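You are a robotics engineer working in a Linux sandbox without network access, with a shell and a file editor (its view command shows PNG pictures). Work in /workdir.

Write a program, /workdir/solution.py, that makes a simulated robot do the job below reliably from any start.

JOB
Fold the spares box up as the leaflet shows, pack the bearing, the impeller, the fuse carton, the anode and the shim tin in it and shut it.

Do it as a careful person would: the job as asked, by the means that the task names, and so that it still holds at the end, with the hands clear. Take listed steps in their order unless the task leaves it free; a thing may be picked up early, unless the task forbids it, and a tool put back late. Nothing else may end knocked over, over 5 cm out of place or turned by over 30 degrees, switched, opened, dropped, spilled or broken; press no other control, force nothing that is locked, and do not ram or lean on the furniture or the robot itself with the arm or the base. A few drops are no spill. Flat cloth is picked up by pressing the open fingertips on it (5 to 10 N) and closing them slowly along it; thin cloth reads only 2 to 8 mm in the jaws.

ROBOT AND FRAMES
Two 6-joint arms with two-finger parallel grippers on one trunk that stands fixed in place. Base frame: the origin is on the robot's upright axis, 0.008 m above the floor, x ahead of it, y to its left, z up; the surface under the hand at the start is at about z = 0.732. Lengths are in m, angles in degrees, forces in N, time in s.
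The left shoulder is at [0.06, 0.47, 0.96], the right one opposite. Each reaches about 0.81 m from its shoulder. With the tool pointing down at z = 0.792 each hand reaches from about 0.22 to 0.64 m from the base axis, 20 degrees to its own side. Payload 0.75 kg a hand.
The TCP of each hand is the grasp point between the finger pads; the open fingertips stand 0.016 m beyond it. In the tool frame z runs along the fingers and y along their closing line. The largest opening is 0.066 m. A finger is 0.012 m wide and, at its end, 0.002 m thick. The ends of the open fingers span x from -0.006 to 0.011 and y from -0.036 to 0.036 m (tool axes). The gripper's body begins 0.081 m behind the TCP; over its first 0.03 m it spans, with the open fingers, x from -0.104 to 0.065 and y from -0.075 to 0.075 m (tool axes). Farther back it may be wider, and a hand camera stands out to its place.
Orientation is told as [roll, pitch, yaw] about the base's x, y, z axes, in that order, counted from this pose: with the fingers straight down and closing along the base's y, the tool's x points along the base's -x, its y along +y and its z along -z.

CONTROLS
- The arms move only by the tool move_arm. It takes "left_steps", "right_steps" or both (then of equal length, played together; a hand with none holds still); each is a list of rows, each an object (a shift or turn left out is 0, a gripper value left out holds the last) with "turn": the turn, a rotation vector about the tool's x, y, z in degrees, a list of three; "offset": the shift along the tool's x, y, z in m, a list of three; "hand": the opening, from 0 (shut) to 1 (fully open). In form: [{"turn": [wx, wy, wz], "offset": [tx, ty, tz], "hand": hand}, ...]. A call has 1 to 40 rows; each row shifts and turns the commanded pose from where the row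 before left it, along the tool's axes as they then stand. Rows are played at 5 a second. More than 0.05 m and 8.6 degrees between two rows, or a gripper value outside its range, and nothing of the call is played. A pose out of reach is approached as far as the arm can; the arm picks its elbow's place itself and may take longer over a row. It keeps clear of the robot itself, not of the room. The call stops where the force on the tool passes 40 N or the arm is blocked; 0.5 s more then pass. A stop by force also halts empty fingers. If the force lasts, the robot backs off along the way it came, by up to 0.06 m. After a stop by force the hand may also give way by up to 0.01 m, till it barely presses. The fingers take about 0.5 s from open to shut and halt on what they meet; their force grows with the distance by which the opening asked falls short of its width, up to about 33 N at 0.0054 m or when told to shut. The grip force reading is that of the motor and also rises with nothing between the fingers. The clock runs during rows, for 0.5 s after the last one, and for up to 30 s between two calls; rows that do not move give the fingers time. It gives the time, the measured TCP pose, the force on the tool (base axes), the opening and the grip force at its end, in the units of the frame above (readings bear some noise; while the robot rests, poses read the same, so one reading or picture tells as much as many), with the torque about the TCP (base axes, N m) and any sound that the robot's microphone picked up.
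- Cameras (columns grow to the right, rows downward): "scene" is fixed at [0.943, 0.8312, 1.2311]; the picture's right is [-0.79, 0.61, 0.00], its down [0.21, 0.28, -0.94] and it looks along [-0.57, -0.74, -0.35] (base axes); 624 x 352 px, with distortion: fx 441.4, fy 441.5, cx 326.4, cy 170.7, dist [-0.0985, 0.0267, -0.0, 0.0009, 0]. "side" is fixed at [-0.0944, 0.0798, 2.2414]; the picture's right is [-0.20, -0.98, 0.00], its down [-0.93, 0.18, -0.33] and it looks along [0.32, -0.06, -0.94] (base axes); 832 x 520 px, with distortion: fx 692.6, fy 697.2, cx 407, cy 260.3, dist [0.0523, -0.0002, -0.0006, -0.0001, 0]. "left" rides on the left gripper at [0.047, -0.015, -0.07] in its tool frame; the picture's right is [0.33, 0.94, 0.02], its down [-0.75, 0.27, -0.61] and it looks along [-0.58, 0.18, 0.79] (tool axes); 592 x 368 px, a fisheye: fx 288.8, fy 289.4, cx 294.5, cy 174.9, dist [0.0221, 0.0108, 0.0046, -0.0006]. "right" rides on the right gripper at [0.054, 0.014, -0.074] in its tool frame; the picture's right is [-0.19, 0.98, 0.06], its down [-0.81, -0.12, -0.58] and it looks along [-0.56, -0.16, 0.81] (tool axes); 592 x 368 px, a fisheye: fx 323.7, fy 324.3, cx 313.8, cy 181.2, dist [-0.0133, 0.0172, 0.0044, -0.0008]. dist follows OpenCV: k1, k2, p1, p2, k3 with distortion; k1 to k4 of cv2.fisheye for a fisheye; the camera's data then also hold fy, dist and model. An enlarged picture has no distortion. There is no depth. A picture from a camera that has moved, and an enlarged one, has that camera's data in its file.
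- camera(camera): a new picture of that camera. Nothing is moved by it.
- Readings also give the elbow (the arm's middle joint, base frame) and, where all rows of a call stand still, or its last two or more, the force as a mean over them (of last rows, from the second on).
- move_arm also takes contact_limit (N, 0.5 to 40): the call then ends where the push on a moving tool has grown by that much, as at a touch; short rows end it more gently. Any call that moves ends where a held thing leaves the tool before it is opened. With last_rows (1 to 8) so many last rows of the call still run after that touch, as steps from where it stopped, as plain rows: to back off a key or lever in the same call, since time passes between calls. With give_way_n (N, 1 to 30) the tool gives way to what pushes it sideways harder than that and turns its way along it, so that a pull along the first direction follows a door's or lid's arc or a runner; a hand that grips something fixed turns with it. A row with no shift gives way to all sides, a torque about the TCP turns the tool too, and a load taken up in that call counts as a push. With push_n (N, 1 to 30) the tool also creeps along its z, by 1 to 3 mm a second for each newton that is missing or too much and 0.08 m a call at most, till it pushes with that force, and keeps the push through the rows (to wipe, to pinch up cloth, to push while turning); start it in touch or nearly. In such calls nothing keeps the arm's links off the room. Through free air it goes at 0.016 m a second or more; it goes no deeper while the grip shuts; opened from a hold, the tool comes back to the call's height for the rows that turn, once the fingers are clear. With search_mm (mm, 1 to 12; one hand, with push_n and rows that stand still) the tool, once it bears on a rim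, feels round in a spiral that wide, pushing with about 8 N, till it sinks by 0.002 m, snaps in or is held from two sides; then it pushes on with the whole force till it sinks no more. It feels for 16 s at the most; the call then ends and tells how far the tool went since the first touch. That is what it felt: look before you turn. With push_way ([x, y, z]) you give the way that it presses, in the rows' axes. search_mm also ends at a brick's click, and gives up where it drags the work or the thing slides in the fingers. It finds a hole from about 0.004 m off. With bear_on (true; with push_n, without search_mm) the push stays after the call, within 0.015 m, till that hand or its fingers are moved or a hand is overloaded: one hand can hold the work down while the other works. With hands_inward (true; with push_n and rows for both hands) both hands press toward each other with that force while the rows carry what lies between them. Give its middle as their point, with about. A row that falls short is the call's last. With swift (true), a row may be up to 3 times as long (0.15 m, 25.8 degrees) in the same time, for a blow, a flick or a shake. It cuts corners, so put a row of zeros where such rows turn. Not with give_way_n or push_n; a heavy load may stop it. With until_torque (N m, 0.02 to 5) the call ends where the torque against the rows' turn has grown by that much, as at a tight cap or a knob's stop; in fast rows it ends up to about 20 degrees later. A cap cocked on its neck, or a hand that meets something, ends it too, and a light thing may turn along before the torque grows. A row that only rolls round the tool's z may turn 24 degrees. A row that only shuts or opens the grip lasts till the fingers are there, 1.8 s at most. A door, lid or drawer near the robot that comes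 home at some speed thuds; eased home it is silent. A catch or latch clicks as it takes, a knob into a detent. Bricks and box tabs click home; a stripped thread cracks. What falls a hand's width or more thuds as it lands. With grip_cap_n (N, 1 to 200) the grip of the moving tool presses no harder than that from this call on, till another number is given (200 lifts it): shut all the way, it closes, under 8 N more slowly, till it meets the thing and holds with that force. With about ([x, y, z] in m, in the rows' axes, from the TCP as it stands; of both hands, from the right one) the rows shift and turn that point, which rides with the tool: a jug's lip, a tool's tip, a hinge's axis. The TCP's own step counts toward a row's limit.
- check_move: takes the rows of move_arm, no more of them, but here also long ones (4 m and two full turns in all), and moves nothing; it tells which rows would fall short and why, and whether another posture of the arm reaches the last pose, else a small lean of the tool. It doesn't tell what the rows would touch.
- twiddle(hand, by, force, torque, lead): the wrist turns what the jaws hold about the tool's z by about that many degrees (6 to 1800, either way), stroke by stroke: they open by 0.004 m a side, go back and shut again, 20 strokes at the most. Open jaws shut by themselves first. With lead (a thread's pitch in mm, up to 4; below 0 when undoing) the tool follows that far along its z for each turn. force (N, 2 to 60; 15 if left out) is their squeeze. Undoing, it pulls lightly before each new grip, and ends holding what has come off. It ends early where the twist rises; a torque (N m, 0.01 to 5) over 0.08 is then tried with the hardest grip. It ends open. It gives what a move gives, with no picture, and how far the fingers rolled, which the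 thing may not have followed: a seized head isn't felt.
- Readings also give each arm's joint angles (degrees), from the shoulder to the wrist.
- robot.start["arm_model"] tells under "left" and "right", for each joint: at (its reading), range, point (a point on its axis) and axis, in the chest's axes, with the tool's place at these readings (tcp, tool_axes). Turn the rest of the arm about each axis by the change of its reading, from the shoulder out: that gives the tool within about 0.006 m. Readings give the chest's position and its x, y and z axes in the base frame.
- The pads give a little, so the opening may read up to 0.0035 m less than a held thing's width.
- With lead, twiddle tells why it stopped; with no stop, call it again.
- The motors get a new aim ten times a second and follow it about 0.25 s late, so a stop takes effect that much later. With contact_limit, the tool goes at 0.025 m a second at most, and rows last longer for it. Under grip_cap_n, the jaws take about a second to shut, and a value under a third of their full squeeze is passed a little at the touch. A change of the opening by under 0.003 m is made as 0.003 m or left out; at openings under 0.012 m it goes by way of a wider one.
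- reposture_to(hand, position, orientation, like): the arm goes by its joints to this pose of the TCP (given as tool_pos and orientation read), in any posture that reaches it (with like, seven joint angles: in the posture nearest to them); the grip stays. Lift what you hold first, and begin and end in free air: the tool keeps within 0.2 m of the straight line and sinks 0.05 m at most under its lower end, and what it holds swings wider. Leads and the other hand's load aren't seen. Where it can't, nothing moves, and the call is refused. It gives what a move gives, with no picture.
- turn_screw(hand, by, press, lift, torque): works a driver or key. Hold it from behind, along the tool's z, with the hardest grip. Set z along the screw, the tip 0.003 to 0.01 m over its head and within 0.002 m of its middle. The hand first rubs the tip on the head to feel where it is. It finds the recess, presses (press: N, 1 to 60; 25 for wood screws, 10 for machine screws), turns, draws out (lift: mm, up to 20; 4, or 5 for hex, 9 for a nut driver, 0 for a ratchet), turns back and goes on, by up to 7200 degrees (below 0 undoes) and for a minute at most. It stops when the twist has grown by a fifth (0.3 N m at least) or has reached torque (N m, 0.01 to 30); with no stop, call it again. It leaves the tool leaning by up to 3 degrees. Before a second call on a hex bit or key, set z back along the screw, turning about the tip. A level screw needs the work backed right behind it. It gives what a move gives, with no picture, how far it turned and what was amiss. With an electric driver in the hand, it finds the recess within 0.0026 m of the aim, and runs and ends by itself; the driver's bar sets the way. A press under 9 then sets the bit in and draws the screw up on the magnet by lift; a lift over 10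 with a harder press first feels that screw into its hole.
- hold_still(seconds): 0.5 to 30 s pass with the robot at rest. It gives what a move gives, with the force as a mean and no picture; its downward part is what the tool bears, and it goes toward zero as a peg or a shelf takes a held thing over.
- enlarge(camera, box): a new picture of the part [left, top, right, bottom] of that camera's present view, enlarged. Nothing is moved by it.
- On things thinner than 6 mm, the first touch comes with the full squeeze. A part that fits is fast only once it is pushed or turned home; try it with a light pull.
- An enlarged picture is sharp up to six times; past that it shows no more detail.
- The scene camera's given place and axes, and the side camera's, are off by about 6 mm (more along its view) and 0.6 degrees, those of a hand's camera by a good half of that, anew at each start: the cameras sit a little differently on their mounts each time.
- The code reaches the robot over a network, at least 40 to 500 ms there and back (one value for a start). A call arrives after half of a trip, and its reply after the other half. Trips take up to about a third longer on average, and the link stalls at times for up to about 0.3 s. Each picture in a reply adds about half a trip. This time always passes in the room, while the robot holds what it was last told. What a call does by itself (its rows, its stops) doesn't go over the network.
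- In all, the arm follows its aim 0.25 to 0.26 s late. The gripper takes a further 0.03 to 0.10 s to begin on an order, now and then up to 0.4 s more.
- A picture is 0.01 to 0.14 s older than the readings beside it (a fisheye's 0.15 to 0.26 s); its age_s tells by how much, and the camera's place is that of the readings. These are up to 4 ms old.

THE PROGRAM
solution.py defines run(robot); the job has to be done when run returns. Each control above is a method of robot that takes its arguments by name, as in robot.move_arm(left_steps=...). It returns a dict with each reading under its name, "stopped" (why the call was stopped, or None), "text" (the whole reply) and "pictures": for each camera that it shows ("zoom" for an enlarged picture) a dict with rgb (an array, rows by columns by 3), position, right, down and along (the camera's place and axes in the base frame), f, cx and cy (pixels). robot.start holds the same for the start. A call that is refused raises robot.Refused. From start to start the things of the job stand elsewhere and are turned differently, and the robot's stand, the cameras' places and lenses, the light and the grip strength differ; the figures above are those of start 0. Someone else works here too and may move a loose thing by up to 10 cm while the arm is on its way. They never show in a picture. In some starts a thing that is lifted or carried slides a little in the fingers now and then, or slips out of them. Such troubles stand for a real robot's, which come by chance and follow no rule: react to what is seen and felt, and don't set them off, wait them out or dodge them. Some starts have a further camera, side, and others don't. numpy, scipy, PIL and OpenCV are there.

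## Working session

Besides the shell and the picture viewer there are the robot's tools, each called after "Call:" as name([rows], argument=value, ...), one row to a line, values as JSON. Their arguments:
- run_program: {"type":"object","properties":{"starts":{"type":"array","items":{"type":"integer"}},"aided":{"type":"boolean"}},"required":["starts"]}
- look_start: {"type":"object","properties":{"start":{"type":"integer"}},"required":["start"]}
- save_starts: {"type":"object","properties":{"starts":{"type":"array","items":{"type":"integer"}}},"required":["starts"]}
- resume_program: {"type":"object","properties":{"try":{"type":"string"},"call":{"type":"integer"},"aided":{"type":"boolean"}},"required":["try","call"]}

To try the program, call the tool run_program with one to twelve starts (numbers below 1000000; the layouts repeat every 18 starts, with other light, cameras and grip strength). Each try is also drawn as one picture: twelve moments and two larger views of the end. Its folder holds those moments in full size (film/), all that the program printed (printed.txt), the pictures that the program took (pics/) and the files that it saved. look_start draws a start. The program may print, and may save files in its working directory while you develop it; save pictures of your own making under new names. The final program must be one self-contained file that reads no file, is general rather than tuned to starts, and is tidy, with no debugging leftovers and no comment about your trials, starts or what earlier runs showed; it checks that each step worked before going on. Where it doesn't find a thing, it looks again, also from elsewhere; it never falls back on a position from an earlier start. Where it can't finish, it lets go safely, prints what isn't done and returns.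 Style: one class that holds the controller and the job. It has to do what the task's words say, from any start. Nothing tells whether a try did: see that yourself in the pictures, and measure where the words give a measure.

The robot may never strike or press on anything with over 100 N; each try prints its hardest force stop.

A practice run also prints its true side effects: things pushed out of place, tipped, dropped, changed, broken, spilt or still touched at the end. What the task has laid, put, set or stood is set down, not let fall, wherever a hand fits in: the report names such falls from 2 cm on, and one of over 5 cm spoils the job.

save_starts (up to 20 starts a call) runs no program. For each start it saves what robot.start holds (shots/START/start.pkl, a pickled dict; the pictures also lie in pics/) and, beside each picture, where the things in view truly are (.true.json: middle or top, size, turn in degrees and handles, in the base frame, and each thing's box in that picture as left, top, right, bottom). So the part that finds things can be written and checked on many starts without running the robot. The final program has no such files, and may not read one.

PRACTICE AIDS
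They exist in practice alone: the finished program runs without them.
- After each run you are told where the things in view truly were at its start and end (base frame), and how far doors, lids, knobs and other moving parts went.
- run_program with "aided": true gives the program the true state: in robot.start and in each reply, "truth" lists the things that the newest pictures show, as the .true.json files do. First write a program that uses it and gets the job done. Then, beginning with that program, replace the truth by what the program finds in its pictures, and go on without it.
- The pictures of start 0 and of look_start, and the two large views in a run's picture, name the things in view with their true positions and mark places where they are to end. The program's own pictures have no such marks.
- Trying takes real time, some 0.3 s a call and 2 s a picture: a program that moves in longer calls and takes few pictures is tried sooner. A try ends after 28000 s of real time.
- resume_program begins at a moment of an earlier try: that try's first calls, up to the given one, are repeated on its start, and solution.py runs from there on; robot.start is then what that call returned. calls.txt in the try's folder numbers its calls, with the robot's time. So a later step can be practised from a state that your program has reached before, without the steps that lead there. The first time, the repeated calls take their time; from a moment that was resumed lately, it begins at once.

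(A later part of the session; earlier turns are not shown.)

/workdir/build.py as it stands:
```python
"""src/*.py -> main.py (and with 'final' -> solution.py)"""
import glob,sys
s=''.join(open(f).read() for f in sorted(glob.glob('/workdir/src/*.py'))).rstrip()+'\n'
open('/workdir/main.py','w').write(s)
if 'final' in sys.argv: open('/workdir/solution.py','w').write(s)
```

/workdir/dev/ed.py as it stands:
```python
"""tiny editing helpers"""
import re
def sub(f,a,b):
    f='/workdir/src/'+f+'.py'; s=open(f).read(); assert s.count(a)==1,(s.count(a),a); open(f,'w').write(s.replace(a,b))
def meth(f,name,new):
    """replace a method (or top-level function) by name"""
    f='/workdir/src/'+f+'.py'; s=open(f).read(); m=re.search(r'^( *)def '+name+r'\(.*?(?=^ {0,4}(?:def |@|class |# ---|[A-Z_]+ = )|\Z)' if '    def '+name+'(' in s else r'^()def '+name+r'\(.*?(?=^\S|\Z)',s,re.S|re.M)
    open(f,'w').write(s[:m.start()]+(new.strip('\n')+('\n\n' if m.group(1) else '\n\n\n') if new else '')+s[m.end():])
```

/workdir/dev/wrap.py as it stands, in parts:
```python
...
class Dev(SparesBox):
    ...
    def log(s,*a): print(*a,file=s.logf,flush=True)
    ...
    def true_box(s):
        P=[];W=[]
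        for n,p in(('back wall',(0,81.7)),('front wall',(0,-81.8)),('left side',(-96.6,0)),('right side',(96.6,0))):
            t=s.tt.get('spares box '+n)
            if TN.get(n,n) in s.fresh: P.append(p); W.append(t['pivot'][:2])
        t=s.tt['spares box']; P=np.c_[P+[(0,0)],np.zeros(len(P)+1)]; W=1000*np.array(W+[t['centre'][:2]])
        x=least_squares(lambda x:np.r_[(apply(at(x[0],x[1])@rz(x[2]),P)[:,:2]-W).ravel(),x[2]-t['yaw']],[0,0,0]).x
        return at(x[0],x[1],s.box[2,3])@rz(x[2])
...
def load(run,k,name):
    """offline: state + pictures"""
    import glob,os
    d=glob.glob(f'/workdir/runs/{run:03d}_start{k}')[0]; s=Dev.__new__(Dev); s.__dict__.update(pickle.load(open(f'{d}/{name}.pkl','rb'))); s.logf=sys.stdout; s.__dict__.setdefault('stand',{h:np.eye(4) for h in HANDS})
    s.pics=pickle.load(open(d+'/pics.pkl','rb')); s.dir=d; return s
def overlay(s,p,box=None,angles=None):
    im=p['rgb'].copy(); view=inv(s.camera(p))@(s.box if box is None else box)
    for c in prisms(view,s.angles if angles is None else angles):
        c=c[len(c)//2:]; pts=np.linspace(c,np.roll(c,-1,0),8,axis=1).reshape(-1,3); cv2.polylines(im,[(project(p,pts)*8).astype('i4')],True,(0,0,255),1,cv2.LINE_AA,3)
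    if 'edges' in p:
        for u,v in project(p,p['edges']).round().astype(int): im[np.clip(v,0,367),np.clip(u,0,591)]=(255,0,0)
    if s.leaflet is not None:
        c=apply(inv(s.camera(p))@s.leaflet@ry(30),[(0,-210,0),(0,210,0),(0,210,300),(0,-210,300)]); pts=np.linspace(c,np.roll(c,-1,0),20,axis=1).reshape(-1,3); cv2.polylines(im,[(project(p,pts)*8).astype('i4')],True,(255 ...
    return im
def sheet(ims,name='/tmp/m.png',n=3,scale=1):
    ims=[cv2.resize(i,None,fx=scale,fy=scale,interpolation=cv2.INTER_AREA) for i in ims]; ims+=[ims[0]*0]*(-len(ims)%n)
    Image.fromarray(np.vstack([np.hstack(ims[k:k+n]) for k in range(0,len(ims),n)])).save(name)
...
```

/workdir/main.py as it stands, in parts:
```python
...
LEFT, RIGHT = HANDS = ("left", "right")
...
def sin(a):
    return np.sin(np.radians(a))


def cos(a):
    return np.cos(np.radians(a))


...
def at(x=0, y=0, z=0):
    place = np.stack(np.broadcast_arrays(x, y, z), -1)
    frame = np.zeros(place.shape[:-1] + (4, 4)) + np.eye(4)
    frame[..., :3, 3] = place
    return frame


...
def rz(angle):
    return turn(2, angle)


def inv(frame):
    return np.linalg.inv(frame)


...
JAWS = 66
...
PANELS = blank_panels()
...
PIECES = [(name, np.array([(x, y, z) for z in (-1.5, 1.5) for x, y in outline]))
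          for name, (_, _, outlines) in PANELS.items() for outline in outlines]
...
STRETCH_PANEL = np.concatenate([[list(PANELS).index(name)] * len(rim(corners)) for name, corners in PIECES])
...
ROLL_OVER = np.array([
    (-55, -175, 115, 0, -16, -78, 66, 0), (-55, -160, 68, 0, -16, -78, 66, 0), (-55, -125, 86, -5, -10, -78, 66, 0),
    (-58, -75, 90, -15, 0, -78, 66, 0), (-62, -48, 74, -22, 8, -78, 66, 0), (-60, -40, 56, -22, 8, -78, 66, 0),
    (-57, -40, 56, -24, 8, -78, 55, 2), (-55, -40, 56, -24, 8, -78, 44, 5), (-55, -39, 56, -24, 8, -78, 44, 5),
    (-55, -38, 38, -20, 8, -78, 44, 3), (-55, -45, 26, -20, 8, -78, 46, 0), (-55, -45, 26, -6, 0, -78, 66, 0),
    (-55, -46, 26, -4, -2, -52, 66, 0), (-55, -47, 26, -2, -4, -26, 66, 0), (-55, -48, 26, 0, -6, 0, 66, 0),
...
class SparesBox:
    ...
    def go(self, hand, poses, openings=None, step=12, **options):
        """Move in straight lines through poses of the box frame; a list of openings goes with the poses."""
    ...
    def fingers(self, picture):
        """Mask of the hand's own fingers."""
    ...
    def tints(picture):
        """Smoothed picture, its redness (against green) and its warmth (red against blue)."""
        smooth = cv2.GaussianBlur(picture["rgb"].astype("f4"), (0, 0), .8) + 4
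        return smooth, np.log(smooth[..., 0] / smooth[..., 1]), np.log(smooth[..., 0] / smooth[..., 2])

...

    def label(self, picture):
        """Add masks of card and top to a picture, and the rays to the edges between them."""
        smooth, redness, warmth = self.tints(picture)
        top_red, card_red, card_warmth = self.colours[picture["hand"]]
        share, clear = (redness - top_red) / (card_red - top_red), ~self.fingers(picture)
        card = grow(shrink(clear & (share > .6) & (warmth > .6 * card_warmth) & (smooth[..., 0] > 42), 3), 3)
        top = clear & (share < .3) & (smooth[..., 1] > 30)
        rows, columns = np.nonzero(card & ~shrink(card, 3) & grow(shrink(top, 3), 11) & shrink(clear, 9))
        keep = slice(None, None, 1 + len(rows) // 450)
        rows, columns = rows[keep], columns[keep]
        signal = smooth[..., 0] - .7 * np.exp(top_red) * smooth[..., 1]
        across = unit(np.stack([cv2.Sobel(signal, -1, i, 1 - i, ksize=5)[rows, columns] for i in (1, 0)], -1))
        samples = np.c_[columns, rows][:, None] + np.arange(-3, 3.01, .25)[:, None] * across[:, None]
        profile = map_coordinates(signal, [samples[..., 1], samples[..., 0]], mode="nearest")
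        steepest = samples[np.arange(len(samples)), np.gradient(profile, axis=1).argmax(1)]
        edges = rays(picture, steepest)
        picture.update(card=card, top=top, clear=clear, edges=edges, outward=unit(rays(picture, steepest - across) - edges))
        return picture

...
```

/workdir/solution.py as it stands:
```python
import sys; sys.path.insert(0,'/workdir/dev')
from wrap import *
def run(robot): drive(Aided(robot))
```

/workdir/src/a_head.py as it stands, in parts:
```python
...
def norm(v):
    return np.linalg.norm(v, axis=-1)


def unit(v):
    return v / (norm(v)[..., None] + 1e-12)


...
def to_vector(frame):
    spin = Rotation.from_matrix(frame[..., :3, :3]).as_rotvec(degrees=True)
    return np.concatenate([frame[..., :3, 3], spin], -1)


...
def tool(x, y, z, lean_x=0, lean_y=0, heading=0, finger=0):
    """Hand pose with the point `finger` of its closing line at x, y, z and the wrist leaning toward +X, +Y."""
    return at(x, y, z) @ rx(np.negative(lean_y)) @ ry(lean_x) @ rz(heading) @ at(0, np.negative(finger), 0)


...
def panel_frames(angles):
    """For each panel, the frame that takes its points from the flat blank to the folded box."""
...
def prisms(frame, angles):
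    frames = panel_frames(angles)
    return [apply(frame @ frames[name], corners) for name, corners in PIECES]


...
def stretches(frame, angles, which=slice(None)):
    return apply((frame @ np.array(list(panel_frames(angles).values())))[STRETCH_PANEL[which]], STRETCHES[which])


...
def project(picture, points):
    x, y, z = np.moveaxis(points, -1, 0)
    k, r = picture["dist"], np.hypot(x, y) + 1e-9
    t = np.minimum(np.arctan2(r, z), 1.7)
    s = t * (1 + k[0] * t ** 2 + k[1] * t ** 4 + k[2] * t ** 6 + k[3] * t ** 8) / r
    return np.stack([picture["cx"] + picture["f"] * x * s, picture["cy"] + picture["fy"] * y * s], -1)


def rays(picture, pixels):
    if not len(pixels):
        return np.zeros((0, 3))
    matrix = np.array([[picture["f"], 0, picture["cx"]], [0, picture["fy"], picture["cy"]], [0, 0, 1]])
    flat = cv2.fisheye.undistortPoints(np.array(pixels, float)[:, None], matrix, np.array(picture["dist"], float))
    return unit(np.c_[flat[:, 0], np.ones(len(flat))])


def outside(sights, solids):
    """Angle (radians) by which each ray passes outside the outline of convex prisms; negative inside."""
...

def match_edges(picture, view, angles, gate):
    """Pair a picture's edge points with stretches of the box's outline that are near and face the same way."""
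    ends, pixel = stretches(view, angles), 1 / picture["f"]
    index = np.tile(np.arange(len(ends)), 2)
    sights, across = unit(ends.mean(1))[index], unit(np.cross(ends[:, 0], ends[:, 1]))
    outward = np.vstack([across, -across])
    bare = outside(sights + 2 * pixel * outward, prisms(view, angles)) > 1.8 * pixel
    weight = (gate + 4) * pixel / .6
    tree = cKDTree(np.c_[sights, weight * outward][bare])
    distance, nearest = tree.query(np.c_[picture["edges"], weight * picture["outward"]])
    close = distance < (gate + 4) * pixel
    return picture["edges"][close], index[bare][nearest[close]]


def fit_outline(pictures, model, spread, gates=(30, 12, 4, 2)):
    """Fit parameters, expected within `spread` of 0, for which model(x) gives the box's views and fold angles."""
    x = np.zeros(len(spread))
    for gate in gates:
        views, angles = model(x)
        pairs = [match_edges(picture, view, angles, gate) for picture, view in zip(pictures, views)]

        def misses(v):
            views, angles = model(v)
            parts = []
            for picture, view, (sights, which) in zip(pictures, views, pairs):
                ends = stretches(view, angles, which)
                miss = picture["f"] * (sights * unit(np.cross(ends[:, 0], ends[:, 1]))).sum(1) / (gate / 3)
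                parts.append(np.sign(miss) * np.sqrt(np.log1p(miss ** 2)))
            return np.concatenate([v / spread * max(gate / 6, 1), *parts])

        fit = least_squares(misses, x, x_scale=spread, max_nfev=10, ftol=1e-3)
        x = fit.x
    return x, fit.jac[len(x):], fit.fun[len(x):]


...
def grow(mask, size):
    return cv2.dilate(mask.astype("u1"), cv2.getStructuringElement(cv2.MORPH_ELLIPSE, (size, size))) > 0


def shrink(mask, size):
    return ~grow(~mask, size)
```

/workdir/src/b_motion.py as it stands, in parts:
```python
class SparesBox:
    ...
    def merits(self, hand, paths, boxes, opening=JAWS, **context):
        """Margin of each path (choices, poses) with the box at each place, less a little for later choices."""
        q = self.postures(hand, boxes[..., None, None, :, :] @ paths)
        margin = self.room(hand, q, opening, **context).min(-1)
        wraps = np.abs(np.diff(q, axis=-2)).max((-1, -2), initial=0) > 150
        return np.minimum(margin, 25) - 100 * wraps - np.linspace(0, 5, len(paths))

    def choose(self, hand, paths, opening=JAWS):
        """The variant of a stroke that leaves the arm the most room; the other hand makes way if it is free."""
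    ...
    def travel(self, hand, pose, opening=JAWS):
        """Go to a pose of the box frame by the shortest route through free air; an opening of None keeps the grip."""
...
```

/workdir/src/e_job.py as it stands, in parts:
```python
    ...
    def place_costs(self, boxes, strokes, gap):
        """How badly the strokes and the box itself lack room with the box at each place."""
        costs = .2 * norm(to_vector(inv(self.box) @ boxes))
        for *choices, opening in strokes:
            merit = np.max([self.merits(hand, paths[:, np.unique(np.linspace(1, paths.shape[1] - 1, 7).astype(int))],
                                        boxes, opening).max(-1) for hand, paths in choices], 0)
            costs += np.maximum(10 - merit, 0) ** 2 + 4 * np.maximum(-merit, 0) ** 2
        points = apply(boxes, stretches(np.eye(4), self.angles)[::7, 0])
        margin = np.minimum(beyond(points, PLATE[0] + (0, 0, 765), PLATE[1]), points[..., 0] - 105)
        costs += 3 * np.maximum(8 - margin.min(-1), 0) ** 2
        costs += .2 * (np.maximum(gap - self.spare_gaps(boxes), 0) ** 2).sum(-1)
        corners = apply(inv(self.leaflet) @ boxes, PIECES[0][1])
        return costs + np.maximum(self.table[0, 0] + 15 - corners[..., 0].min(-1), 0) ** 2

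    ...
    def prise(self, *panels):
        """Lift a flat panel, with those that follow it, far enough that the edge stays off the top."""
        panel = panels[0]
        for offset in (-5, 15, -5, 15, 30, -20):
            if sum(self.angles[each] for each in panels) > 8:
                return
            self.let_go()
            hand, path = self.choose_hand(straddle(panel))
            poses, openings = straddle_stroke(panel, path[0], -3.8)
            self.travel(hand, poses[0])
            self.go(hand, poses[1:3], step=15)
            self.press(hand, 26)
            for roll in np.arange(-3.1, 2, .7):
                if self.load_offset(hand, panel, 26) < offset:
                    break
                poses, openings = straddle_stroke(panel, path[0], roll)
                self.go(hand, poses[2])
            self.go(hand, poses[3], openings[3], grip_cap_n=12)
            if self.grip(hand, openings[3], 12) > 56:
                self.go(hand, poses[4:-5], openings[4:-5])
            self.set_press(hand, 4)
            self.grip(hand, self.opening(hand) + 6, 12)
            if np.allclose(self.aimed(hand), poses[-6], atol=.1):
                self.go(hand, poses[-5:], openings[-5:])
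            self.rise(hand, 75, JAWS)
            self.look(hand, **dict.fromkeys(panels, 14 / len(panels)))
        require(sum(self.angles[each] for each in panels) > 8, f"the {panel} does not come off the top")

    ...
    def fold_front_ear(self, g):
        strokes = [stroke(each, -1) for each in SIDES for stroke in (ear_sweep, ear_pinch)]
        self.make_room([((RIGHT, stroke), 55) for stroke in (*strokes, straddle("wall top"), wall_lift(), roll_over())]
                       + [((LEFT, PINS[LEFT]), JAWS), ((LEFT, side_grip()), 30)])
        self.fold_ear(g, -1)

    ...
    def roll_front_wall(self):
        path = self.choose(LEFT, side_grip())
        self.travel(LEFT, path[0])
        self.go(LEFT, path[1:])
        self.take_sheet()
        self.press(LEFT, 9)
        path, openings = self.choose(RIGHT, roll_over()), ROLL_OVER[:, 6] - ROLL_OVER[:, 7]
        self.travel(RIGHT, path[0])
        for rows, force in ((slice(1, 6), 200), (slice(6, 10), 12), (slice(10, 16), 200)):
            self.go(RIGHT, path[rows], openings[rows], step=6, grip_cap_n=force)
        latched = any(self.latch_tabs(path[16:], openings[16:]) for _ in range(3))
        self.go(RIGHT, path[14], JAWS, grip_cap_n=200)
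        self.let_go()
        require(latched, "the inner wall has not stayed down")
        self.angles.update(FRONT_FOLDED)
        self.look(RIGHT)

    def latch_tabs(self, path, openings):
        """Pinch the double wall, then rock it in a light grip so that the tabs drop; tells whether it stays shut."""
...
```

```bash
cd /workdir/dev; cat > /tmp/e.py <<'EOF'
from ed import *
sub('e_job','for offset in (-5, 15, -5, 15, 30, -20):','for offset in (18, -5, 12, 25, 0, 18):')
s=open('/workdir/src/e_job.py').read().replace('for each in panels) > 8','for each in panels) > 7'); open('/workdir/src/e_job.py','w').write(s)
sub('e_job','''            merit = np.max([self.merits(hand, paths[:, np.unique(np.linspace(1, paths.shape[1] - 1, 7).astype(int))],
                                        boxes, opening).max(-1) for hand, paths in choices], 0)''','''            merit = np.max([self.merits(hand, paths[:, ::1 + paths.shape[1] // 15], boxes, opening).max(-1)
                            for hand, paths in choices], 0)''')
sub('a_strokes','''    (-55, -175, 115, 0, -16, -78, 66, 0), (-55, -160, 68, 0, -16, -78, 66, 0), (-55, -125, 86, -5, -10, -78, 66, 0),
    (-58, -75, 90, -15, 0, -78, 66, 0), (-62, -48, 74, -22, 8, -78, 66, 0), (-60, -40, 56, -22, 8, -78, 66, 0),
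''','''    (-55, -175, 115, 0, -16, -78, 66, 0), (-55, -155, 54, 0, -16, -78, 66, 0), (-55, -122, 48, -3, -13, -78, 66, 0),
    (-56, -98, 68, -9, -7, -78, 66, 0),
    (-58, -66, 77, -16, 1, -78, 66, 0), (-62, -51, 70, -22, 8, -78, 66, 0), (-60, -40, 56, -22, 8, -78, 66, 0),
''')
meth('a_strokes','roll_over','''
def roll_over(bend=15):
    """One finger rolls the front wall over while the other draws the near side upright; then both pinch it.

    The more the wall top is bent already, the lower the finger keeps, so that it stays behind the inner wall's edge.
    """
    x, y, z, lean_x, lean_y, heading, opening, _ = ROLL_OVER.T.copy()
    wall, lever = np.array([42, 65, 90, 90]), np.array([15, 24, 32, 38])
    top = wall + np.r_[[bend + 15] * 3, bend / 2 + 48]
    y[2:6], z[2:6] = -81.8 - 49 * cos(wall) - lever * cos(top), 49 * sin(wall) + lever * sin(top)
    return tool(x, y, z, lean_x, lean_y, heading, opening / 2)[None]
''')
sub('e_job','''        path, openings = self.choose(RIGHT, roll_over()), ROLL_OVER[:, 6] - ROLL_OVER[:, 7]
        self.travel(RIGHT, path[0])
        for rows, force in ((slice(1, 6), 200), (slice(6, 10), 12), (slice(10, 16), 200)):
            self.go(RIGHT, path[rows], openings[rows], step=6, grip_cap_n=force)
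        latched = any(self.latch_tabs(path[16:], openings[16:]) for _ in range(3))
        self.go(RIGHT, path[14], JAWS, grip_cap_n=200)''','''        path = self.choose(RIGHT, roll_over(self.angles["wall top"] + self.angles["inner wall"]))
        openings = ROLL_OVER[:, 6] - ROLL_OVER[:, 7]
        self.travel(RIGHT, path[0])
        for rows, force in ((slice(1, 7), 200), (slice(7, 11), 12), (slice(11, 17), 200)):
            self.go(RIGHT, path[rows], openings[rows], step=6, grip_cap_n=force)
        latched = any(self.latch_tabs(path[17:], openings[17:]) for _ in range(3))
        self.go(RIGHT, path[15], JAWS, grip_cap_n=200)''')
EOF
python3 /tmp/e.py 2>&1 || (cp /tmp/e.py e_.py; python3 e_.py; rm e_.py); cd ..; python3 build.py; ls runs | tail -30; du -sh runs; df -h /workdir | tail -1; dev/lg 66 6 200 330 'roll|latch|FAIL|MARK|raise'
```

```text
Traceback (most recent call last):
  File "/tmp/e.py", line 1, in <module>
    from ed import *
ModuleNotFoundError: No module named 'ed'
060_start9
061_start1
061_start10
061_start11
061_start12
061_start2
061_start4
061_start5
061_start6
061_start7
062_start0
062_start13
062_start14
062_start2
062_start3
062_start5
062_start6
062_start9
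063_start14
063_start2
063_start3
063_start5
063_start9
064_start2
065_start2
066_start1
066_start14
066_start15
066_start6
066_start9
3.0G	runs
/dev/vda        252G  4.6G   77G   6% /
MARK s2 208 t=517 real=430
MARK s3 237 t=607 real=517
MARK s4 249 t=641 real=559
259 r raise_front_wall/prise [-20 -147 17] w52 N3 P18 iw15 wt29
261 r raise_front_wall/prise [-19 -158 3] w65 N0 P1 @0,12,-2,1
275 r raise_front_wall/prise [-19 -148 17] w51 N1 P19 iw14 wt33 @0,9,-2,1
277 r raise_front_wall/prise [-17 -158 3] w65 N0 P-1 @1,15,-1,2
292 r raise_front_wall/prise [-20 -148 16] w52 N4 P19 iw14 wt36 @1,7,-2,1
294 r raise_front_wall/prise [-19 -159 3] w65 N0 P1 @3,9,-2,1
302 l raise_front_wall/hold [-1 50 5] w66 N0 P0
306 r raise_front_wall/feel_height [-2 -201 2] w41 N0 P-3
309 r raise_front_wall [-1 -114 76] w41 N0 P-2 iw5 wt22 fw63
310 r raise_front_wall [0 -184 110] w41 N0 P-0 iw3 wt18 fw34
MARK s5 316 t=797 real=706
317 l roll_front_wall/travel [106 26 91] w66 N0 P1 @2,5,-2,0
318 l roll_front_wall [97 27 26] w66 N0 P1
320 l roll_front_wall/press [96 26 26] w2 N23 P12
322 r roll_front_wall [-87 -51 56] w66 N0 P2 iw14 wt73 fw72
323 r roll_front_wall [-87 -46 49] w66 N0 P5 nfe97 ns82 wt79 fw74
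324 r roll_front_wall [-76 -42 38] w43 N6 P13 fs91 ns92 iw24 wt87 fw72 ffe102 @3,4,-2,0
325 r roll_front_wall [-58 -84 20] w54 N23 P0 nfe98 ns81 ffe99 fw41 iw18 wt75 @33,-11,1,14 tilt2
326 r <genexpr>/latch_tabs [-49 -90 18] w55 N3 P13 ns75 fw52 wt66 @39,-7,2,14 tilt2 stopped in row 4 40 N
FAIL 6 stopped in row 4 40 N
```

```bash
cd /workdir/dev; cat > lk.py <<'EOF'
"""look pictures with truth"""
from wrap import *
RUNS=[(62,k) for k in(0,2,3,5,6,9,13,14)]+[(63,k) for k in(2,3,5,9,14)]+[(66,k) for k in(1,6,9,14)]
def tbox(s,p):
    s.tt=p['tt']; s.fresh=p['true']; return s.corr@s.true_box()
def looks(run,k):
    s=load(run,k,'end'); n0=pickle.load(open(s.dir+'/s0.pkl','rb'))['n']; P=[p for p in s.pics if p['n']>n0]
    for p in P: p['tb']=tbox(s,p); p['ta']={n:v for n,v in p['true'].items() if n in PANELS}
    return s,[P[i:i+2] for i in range(0,len(P)-1,2)]
if __name__=='__main__':
    s,L=looks(int(sys.argv[1]),int(sys.argv[2])); print(len(L)); ims=[]
    for i in map(int,sys.argv[3:]):
        for p in L[i]: ims.append(overlay(s,s.label(p),p['tb'],p['ta']))
    sheet(ims,n=4,scale=.8)
EOF
python3 lk.py 66 14 1 5 7 10 13 16
```

```text
20
```

View /tmp/m.png

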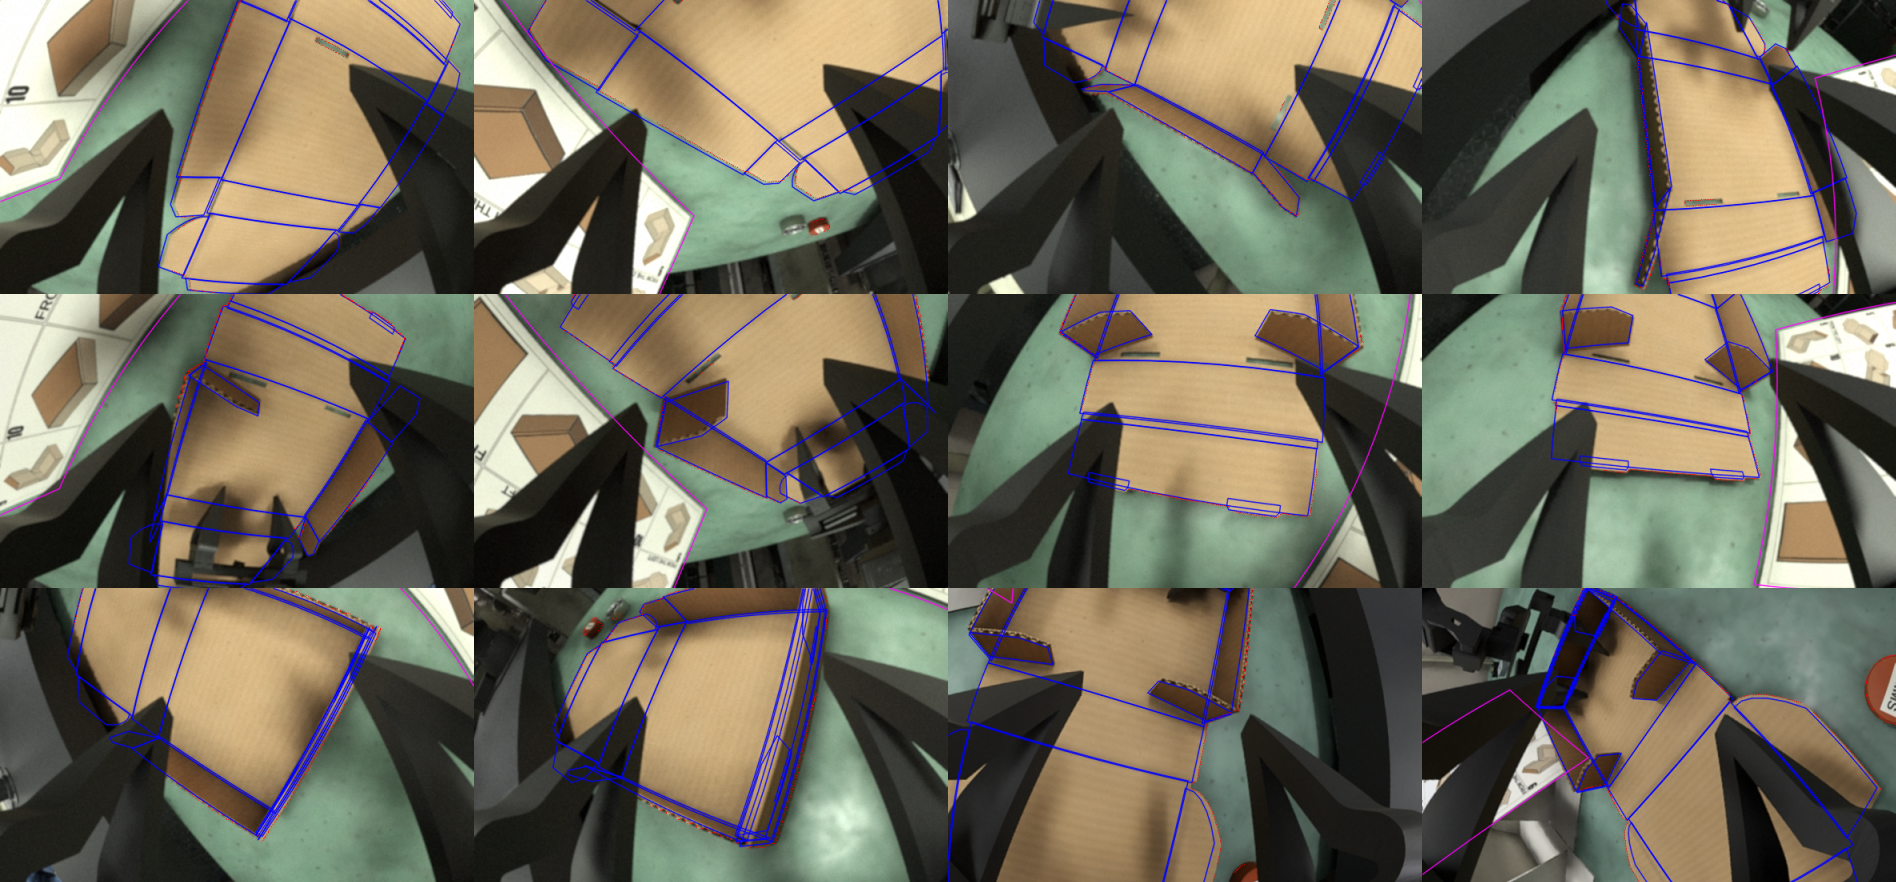

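```bash
cd /workdir/dev; cat > e_.py <<'EOF'
from ed import *
meth('c_see','label','''
    def label(self, picture):
        """Add masks of card and top to a picture, and two sets of edges: the box's outline and that of its dark, steep panels."""
        smooth, redness, warmth = self.tints(picture)
        top_red, card_red, card_warmth = self.colours[picture["hand"]]
        share, clear = (redness - top_red) / (card_red - top_red), ~self.fingers(picture)
        card = grow(shrink(clear & (share > .6) & (warmth > .6 * card_warmth) & (smooth[..., 0] > 42), 3), 3)
        top = clear & (share < .3) & (smooth[..., 1] > 30)
        outline = trace(picture, card & ~shrink(card, 3) & grow(shrink(top, 3), 11) & shrink(clear, 9),
                        smooth[..., 0] - .7 * np.exp(top_red) * smooth[..., 1])
        light = cv2.medianBlur(cv2.morphologyEx(picture["rgb"][..., 1], cv2.MORPH_OPEN, np.ones((5, 5))), 5)
        steps = cv2.Canny((80 * np.log(light / 16 + 1)).astype("u1"), 25, 50, L2gradient=True) > 0
        shades = trace(picture, steps & shrink(grow(card, 5), 13), -light.astype("f4"))
        picture.update(card=card, top=top, clear=clear, edges=(outline, shades))
        return picture
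''')
meth('a_head','match_edges','''
def trace(picture, mask, signal):
    """Rays (n, 2, 3) to where a signal falls most steeply near the pixels of a mask, and the ways in which it falls."""
    rows, columns = np.argwhere(mask)[::3].T
    across = unit(np.stack([cv2.Sobel(signal, -1, i, 1 - i, ksize=5)[rows, columns] for i in (1, 0)], -1))
    samples = np.c_[columns, rows][:, None] + np.arange(-3, 3.01, .25)[:, None] * across[:, None]
    profile = map_coordinates(signal, [samples[..., 1], samples[..., 0]], mode="nearest")
    steepest = samples[np.arange(len(samples)), np.gradient(profile, axis=1).argmax(1)]
    sights = rays(picture, steepest)
    return np.stack([sights, unit(rays(picture, steepest - across) - sights)], 1)


def match_edges(picture, view, angles, gate):
    """Pair both sets of a picture's edge points with stretches of the box's outlines that are near and face the same way."""
    ends, pixel, solids = stretches(view, angles), 1 / picture["f"], prisms(view, angles)
    level = {name: abs(frame[2, 2]) for name, frame in panel_frames(angles).items()}
    weights, pairs = np.repeat([1, (gate + 4) * pixel / .6], 3), []
    for edges, most in zip(picture["edges"], (2, .6)):
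        index = np.tile(np.flatnonzero(np.array(list(level.values()))[STRETCH_PANEL] < most), 2)
        sights, outward = unit(ends[index].mean(1)), unit(np.cross(ends[index, 0], ends[index, 1]))
        outward[len(index) // 2:] *= -1
        own = [solid for solid, (name, _) in zip(solids, PIECES) if level[name] < most]
        bare = outside(sights + 2 * pixel * outward, own) > 1.8 * pixel
        distance, nearest = cKDTree(np.c_[sights, outward][bare] * weights).query(edges.reshape(-1, 6) * weights)
        close = distance < (gate + 4) * pixel
        pairs.append((edges[close, 0], index[bare][nearest[close]]))
    return [np.concatenate(part) for part in zip(*pairs)]
''')
EOF
python3 e_.py; cd ..; python3 build.py; cd dev; python3 - <<'EOF'
s=open('wrap.py').read()
s=s.replace("        for u,v in project(p,p['edges']).round().astype(int): im[np.clip(v,0,367),np.clip(u,0,591)]=(255,0,0)","        for e,c in zip(p['edges'],((255,0,0),(0,255,0))):\n            for u,v in project(p,e[:,0]).round().astype(int): im[max(v-1,0):v+1,max(u-1,0):u+1]=c")
open('wrap.py','w').write(s)
EOF
python3 lk.py 66 9 0 4 7 10 12 15
```

```text
20
```

View /tmp/m.png

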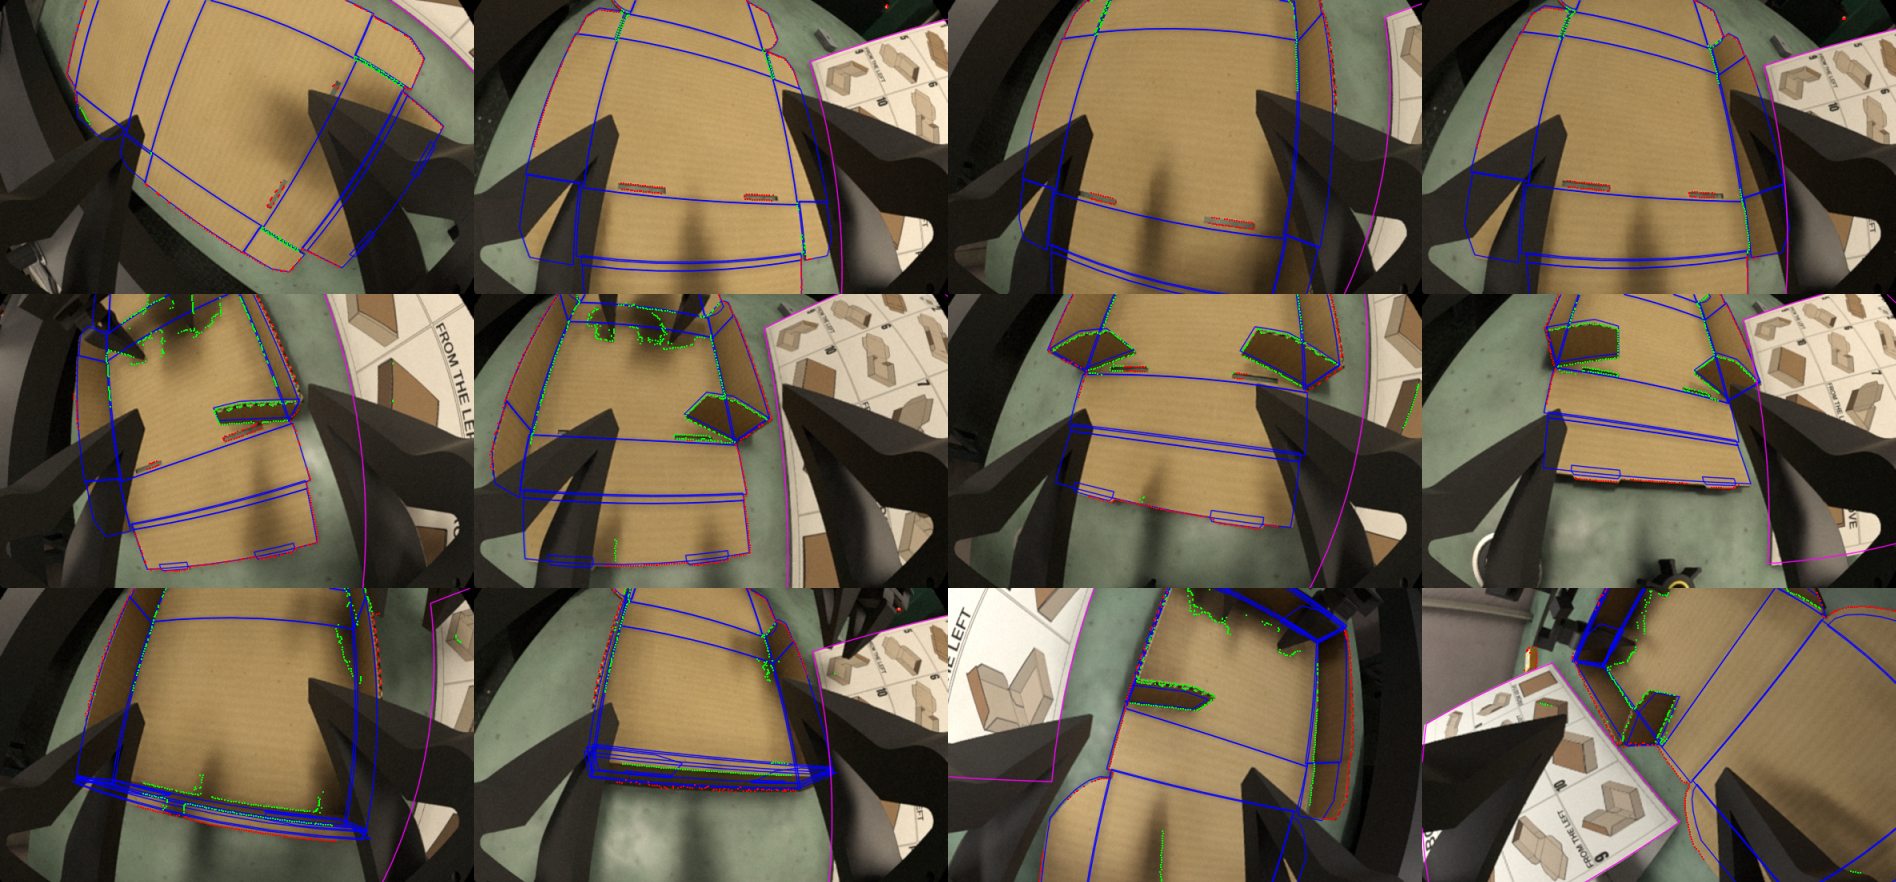

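```bash
cd /workdir/dev; cat >> ../src/d_look.py <<'EOF'
    def fit_box(self, pictures, names, gates):
        """Fit the box's place and these fold angles to pictures; gives the share of the outline that then matches."""
        box, angles, cameras = self.box, self.angles, [self.camera(picture) for picture in pictures]

        def model(x):
            place, changes, errors = np.split(x, [4, 4 + len(names)])
            self.box = box @ at(*place[:2]) @ rz(place[3])
            self.angles = {**angles, **{name: angles[name] + change for name, change in zip(names, changes)}}
            for picture, camera, error in zip(pictures, cameras, errors.reshape(-1, 3)):
                picture["view"] = inv(at(*error) @ camera) @ self.box @ at(z=place[2])
            self.dz = place[2]
            return [picture["view"] for picture in pictures], self.angles

        model(fit_outline(pictures, model, np.r_[8, 8, .6, 3, [5] * len(names), [.2] * 3 * len(pictures)], gates)[0])
        misses = np.concatenate([p["f"] * outside(p["edges"][0][:, 0], prisms(p["view"], self.angles)) for p in pictures])
        return np.sum(np.abs(misses) < 3) / (len(misses) + 20)

    def scan_angle(self, pictures, name):
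        """The angle of a panel at which it explains the most edge points and covers the least of the bare top."""
        carried = [name]
        for other, (parent, _, _) in PANELS.items():
            carried += [other] * (parent in carried)
        moving = np.isin(STRETCH_PANEL, [list(PANELS).index(each) for each in carried])
        candidates = np.r_[self.angles[name], np.arange(-30 * ("ear" in name), 135, 3)]
        scores = np.r_[15., np.zeros(len(candidates) - 1)]
        for picture in pictures:
            edges, bare = np.vstack(picture["edges"]), shrink(picture["top"], 9) * 1.
            edges = edges[~along(edges, stretches(picture["view"], self.angles, ~moving), picture["f"])]
            for index, angle in enumerate(candidates):
                ends = stretches(picture["view"], {**self.angles, name: angle}, moving)
                covered = map_coordinates(bare, project(picture, ends[:, 0]).T[::-1], order=0)
                scores[index] += along(edges, ends, picture["f"]).sum() - covered.sum() / 2
        return candidates[scores.argmax()]

    def estimate(self, pictures, names):
        self.fit_box(pictures, names, (40, 14, 5))
        for name in names:
            self.angles[name] = self.scan_angle(pictures, name)
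        return self.fit_box(pictures, names, (10, 4, 2))

EOF
cat > e_.py <<'EOF'
from ed import *
sub('a_head','def fit_outline(','''def along(edges, ends, f):
    """Which edge points lie within three pixels of one of these stretches and run its way."""
    distance, nearest = cKDTree(unit(ends.mean(1))).query(edges[:, 0])
    across = unit(np.cross(ends[nearest, 0], ends[nearest, 1]))
    return (distance * f < 3) & (np.abs((across * edges[:, 1]).sum(1)) > .85)


def fit_outline(''')
EOF
python3 e_.py; cd ..; python3 build.py; cd dev; cat > lk2.py <<'EOF'
from lk import *
import os
def one(run,k,verbose=False):
    s,L=looks(run,k); out=[]
    for i,P in enumerate(L):
        p=P[0]; P=[s.label(q) for q in P]; s.box=p['box']; s.angles=dict(p['angles']); ta={**s.angles,**P[1]['ta']}
        names=[n for n,v in s.angles.items() if isinstance(v,int) or v in(14,7)]
        if 'inner wall' in names and s.angles['inner wall']>80: names=[]
        if len(names)==1 and 'ear' in names[0]: names.append(PANELS[names[0]][0])
        t=time.time(); q=s.estimate(P,names); e=to_vector(inv(P[1]['tb'])@s.box); e0=to_vector(inv(P[1]['tb'])@p['box'])
        ea=[s.angles[n]-ta[n] for n in names]; out.append((e[0],e[1],e[5],s.dz,q,time.time()-t))
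        if verbose or norm(e[:2])>3.5 or abs(e[5])>1.2 or q<.75 or (np.abs(ea)>5).any():
            print(run,k,i,p['hand'][0],e0[[0,1,5]].round().astype(int),e[[0,1,5]],f'dz{s.dz:.0f} q{q:.2f}',' '.join(f'{short(n)}{s.angles[n]:.0f}/{ta[n]:.0f}' for n in names),flush=True)
    return out
if __name__=='__main__':
    if len(sys.argv)>2: o=one(int(sys.argv[1]),int(sys.argv[2]),True)
    else: o=sum([one(*r) for r in RUNS[int(sys.argv[1])::2]],[])
    o=np.array(o); print(len(o),o.mean(0).round(2),o.std(0).round(2))
EOF
python3 lk2.py 66 14
```

```text
66 14 0 r [3 1 0] [-0.  -0.5  0.4] dz0 q0.79 fs-0/0
66 14 1 r [10  1  1] [-3.4 -1.3  0.6] dz-0 q0.81 fs18/18
66 14 2 r [ 3 -1  1] [ 0.7 -1.   0.4] dz0 q0.80 fs78/77 ffe87/-1 fbe-2/-1
66 14 3 r [2 0 0] [ 0.5 -1.4 -0. ] dz-0 q0.69 Traceback (most recent call last):
  File "/workdir/dev/lk2.py", line 16, in <module>
    if len(sys.argv)>2: o=one(int(sys.argv[1]),int(sys.argv[2]),True)
                          ~~~^^^^^^^^^^^^^^^^^^^^^^^^^^^^^^^^^^^^^^^^
  File "/workdir/dev/lk2.py", line 10, in one
    t=time.time(); q=s.estimate(P,names); e=to_vector(inv(P[1]['tb'])@s.box); e0=to_vector(inv(P[1]['tb'])@p['box'])
                     ~~~~~~~~~~^^^^^^^^^
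  File "/workdir/main.py", line 1098, in estimate
    self.angles[name] = self.scan_angle(pictures, name)
                        ~~~~~~~~~~~~~~~^^^^^^^^^^^^^^^^
  File "/workdir/main.py", line 1088, in scan_angle
    edges = edges[~along(edges, stretches(picture["view"], self.angles, ~moving), picture["f"])]
                   ~~~~~^^^^^^^^^^^^^^^^^^^^^^^^^^^^^^^^^^^^^^^^^^^^^^^^^^^^^^^^^^^^^^^^^^^^^^^
  File "/workdir/main.py", line 335, in along
    across = unit(np.cross(ends[nearest, 0], ends[nearest, 1]))
                           ~~~~^^^^^^^^^^^^
IndexError: index 0 is out of bounds for axis 0 with size 0
```

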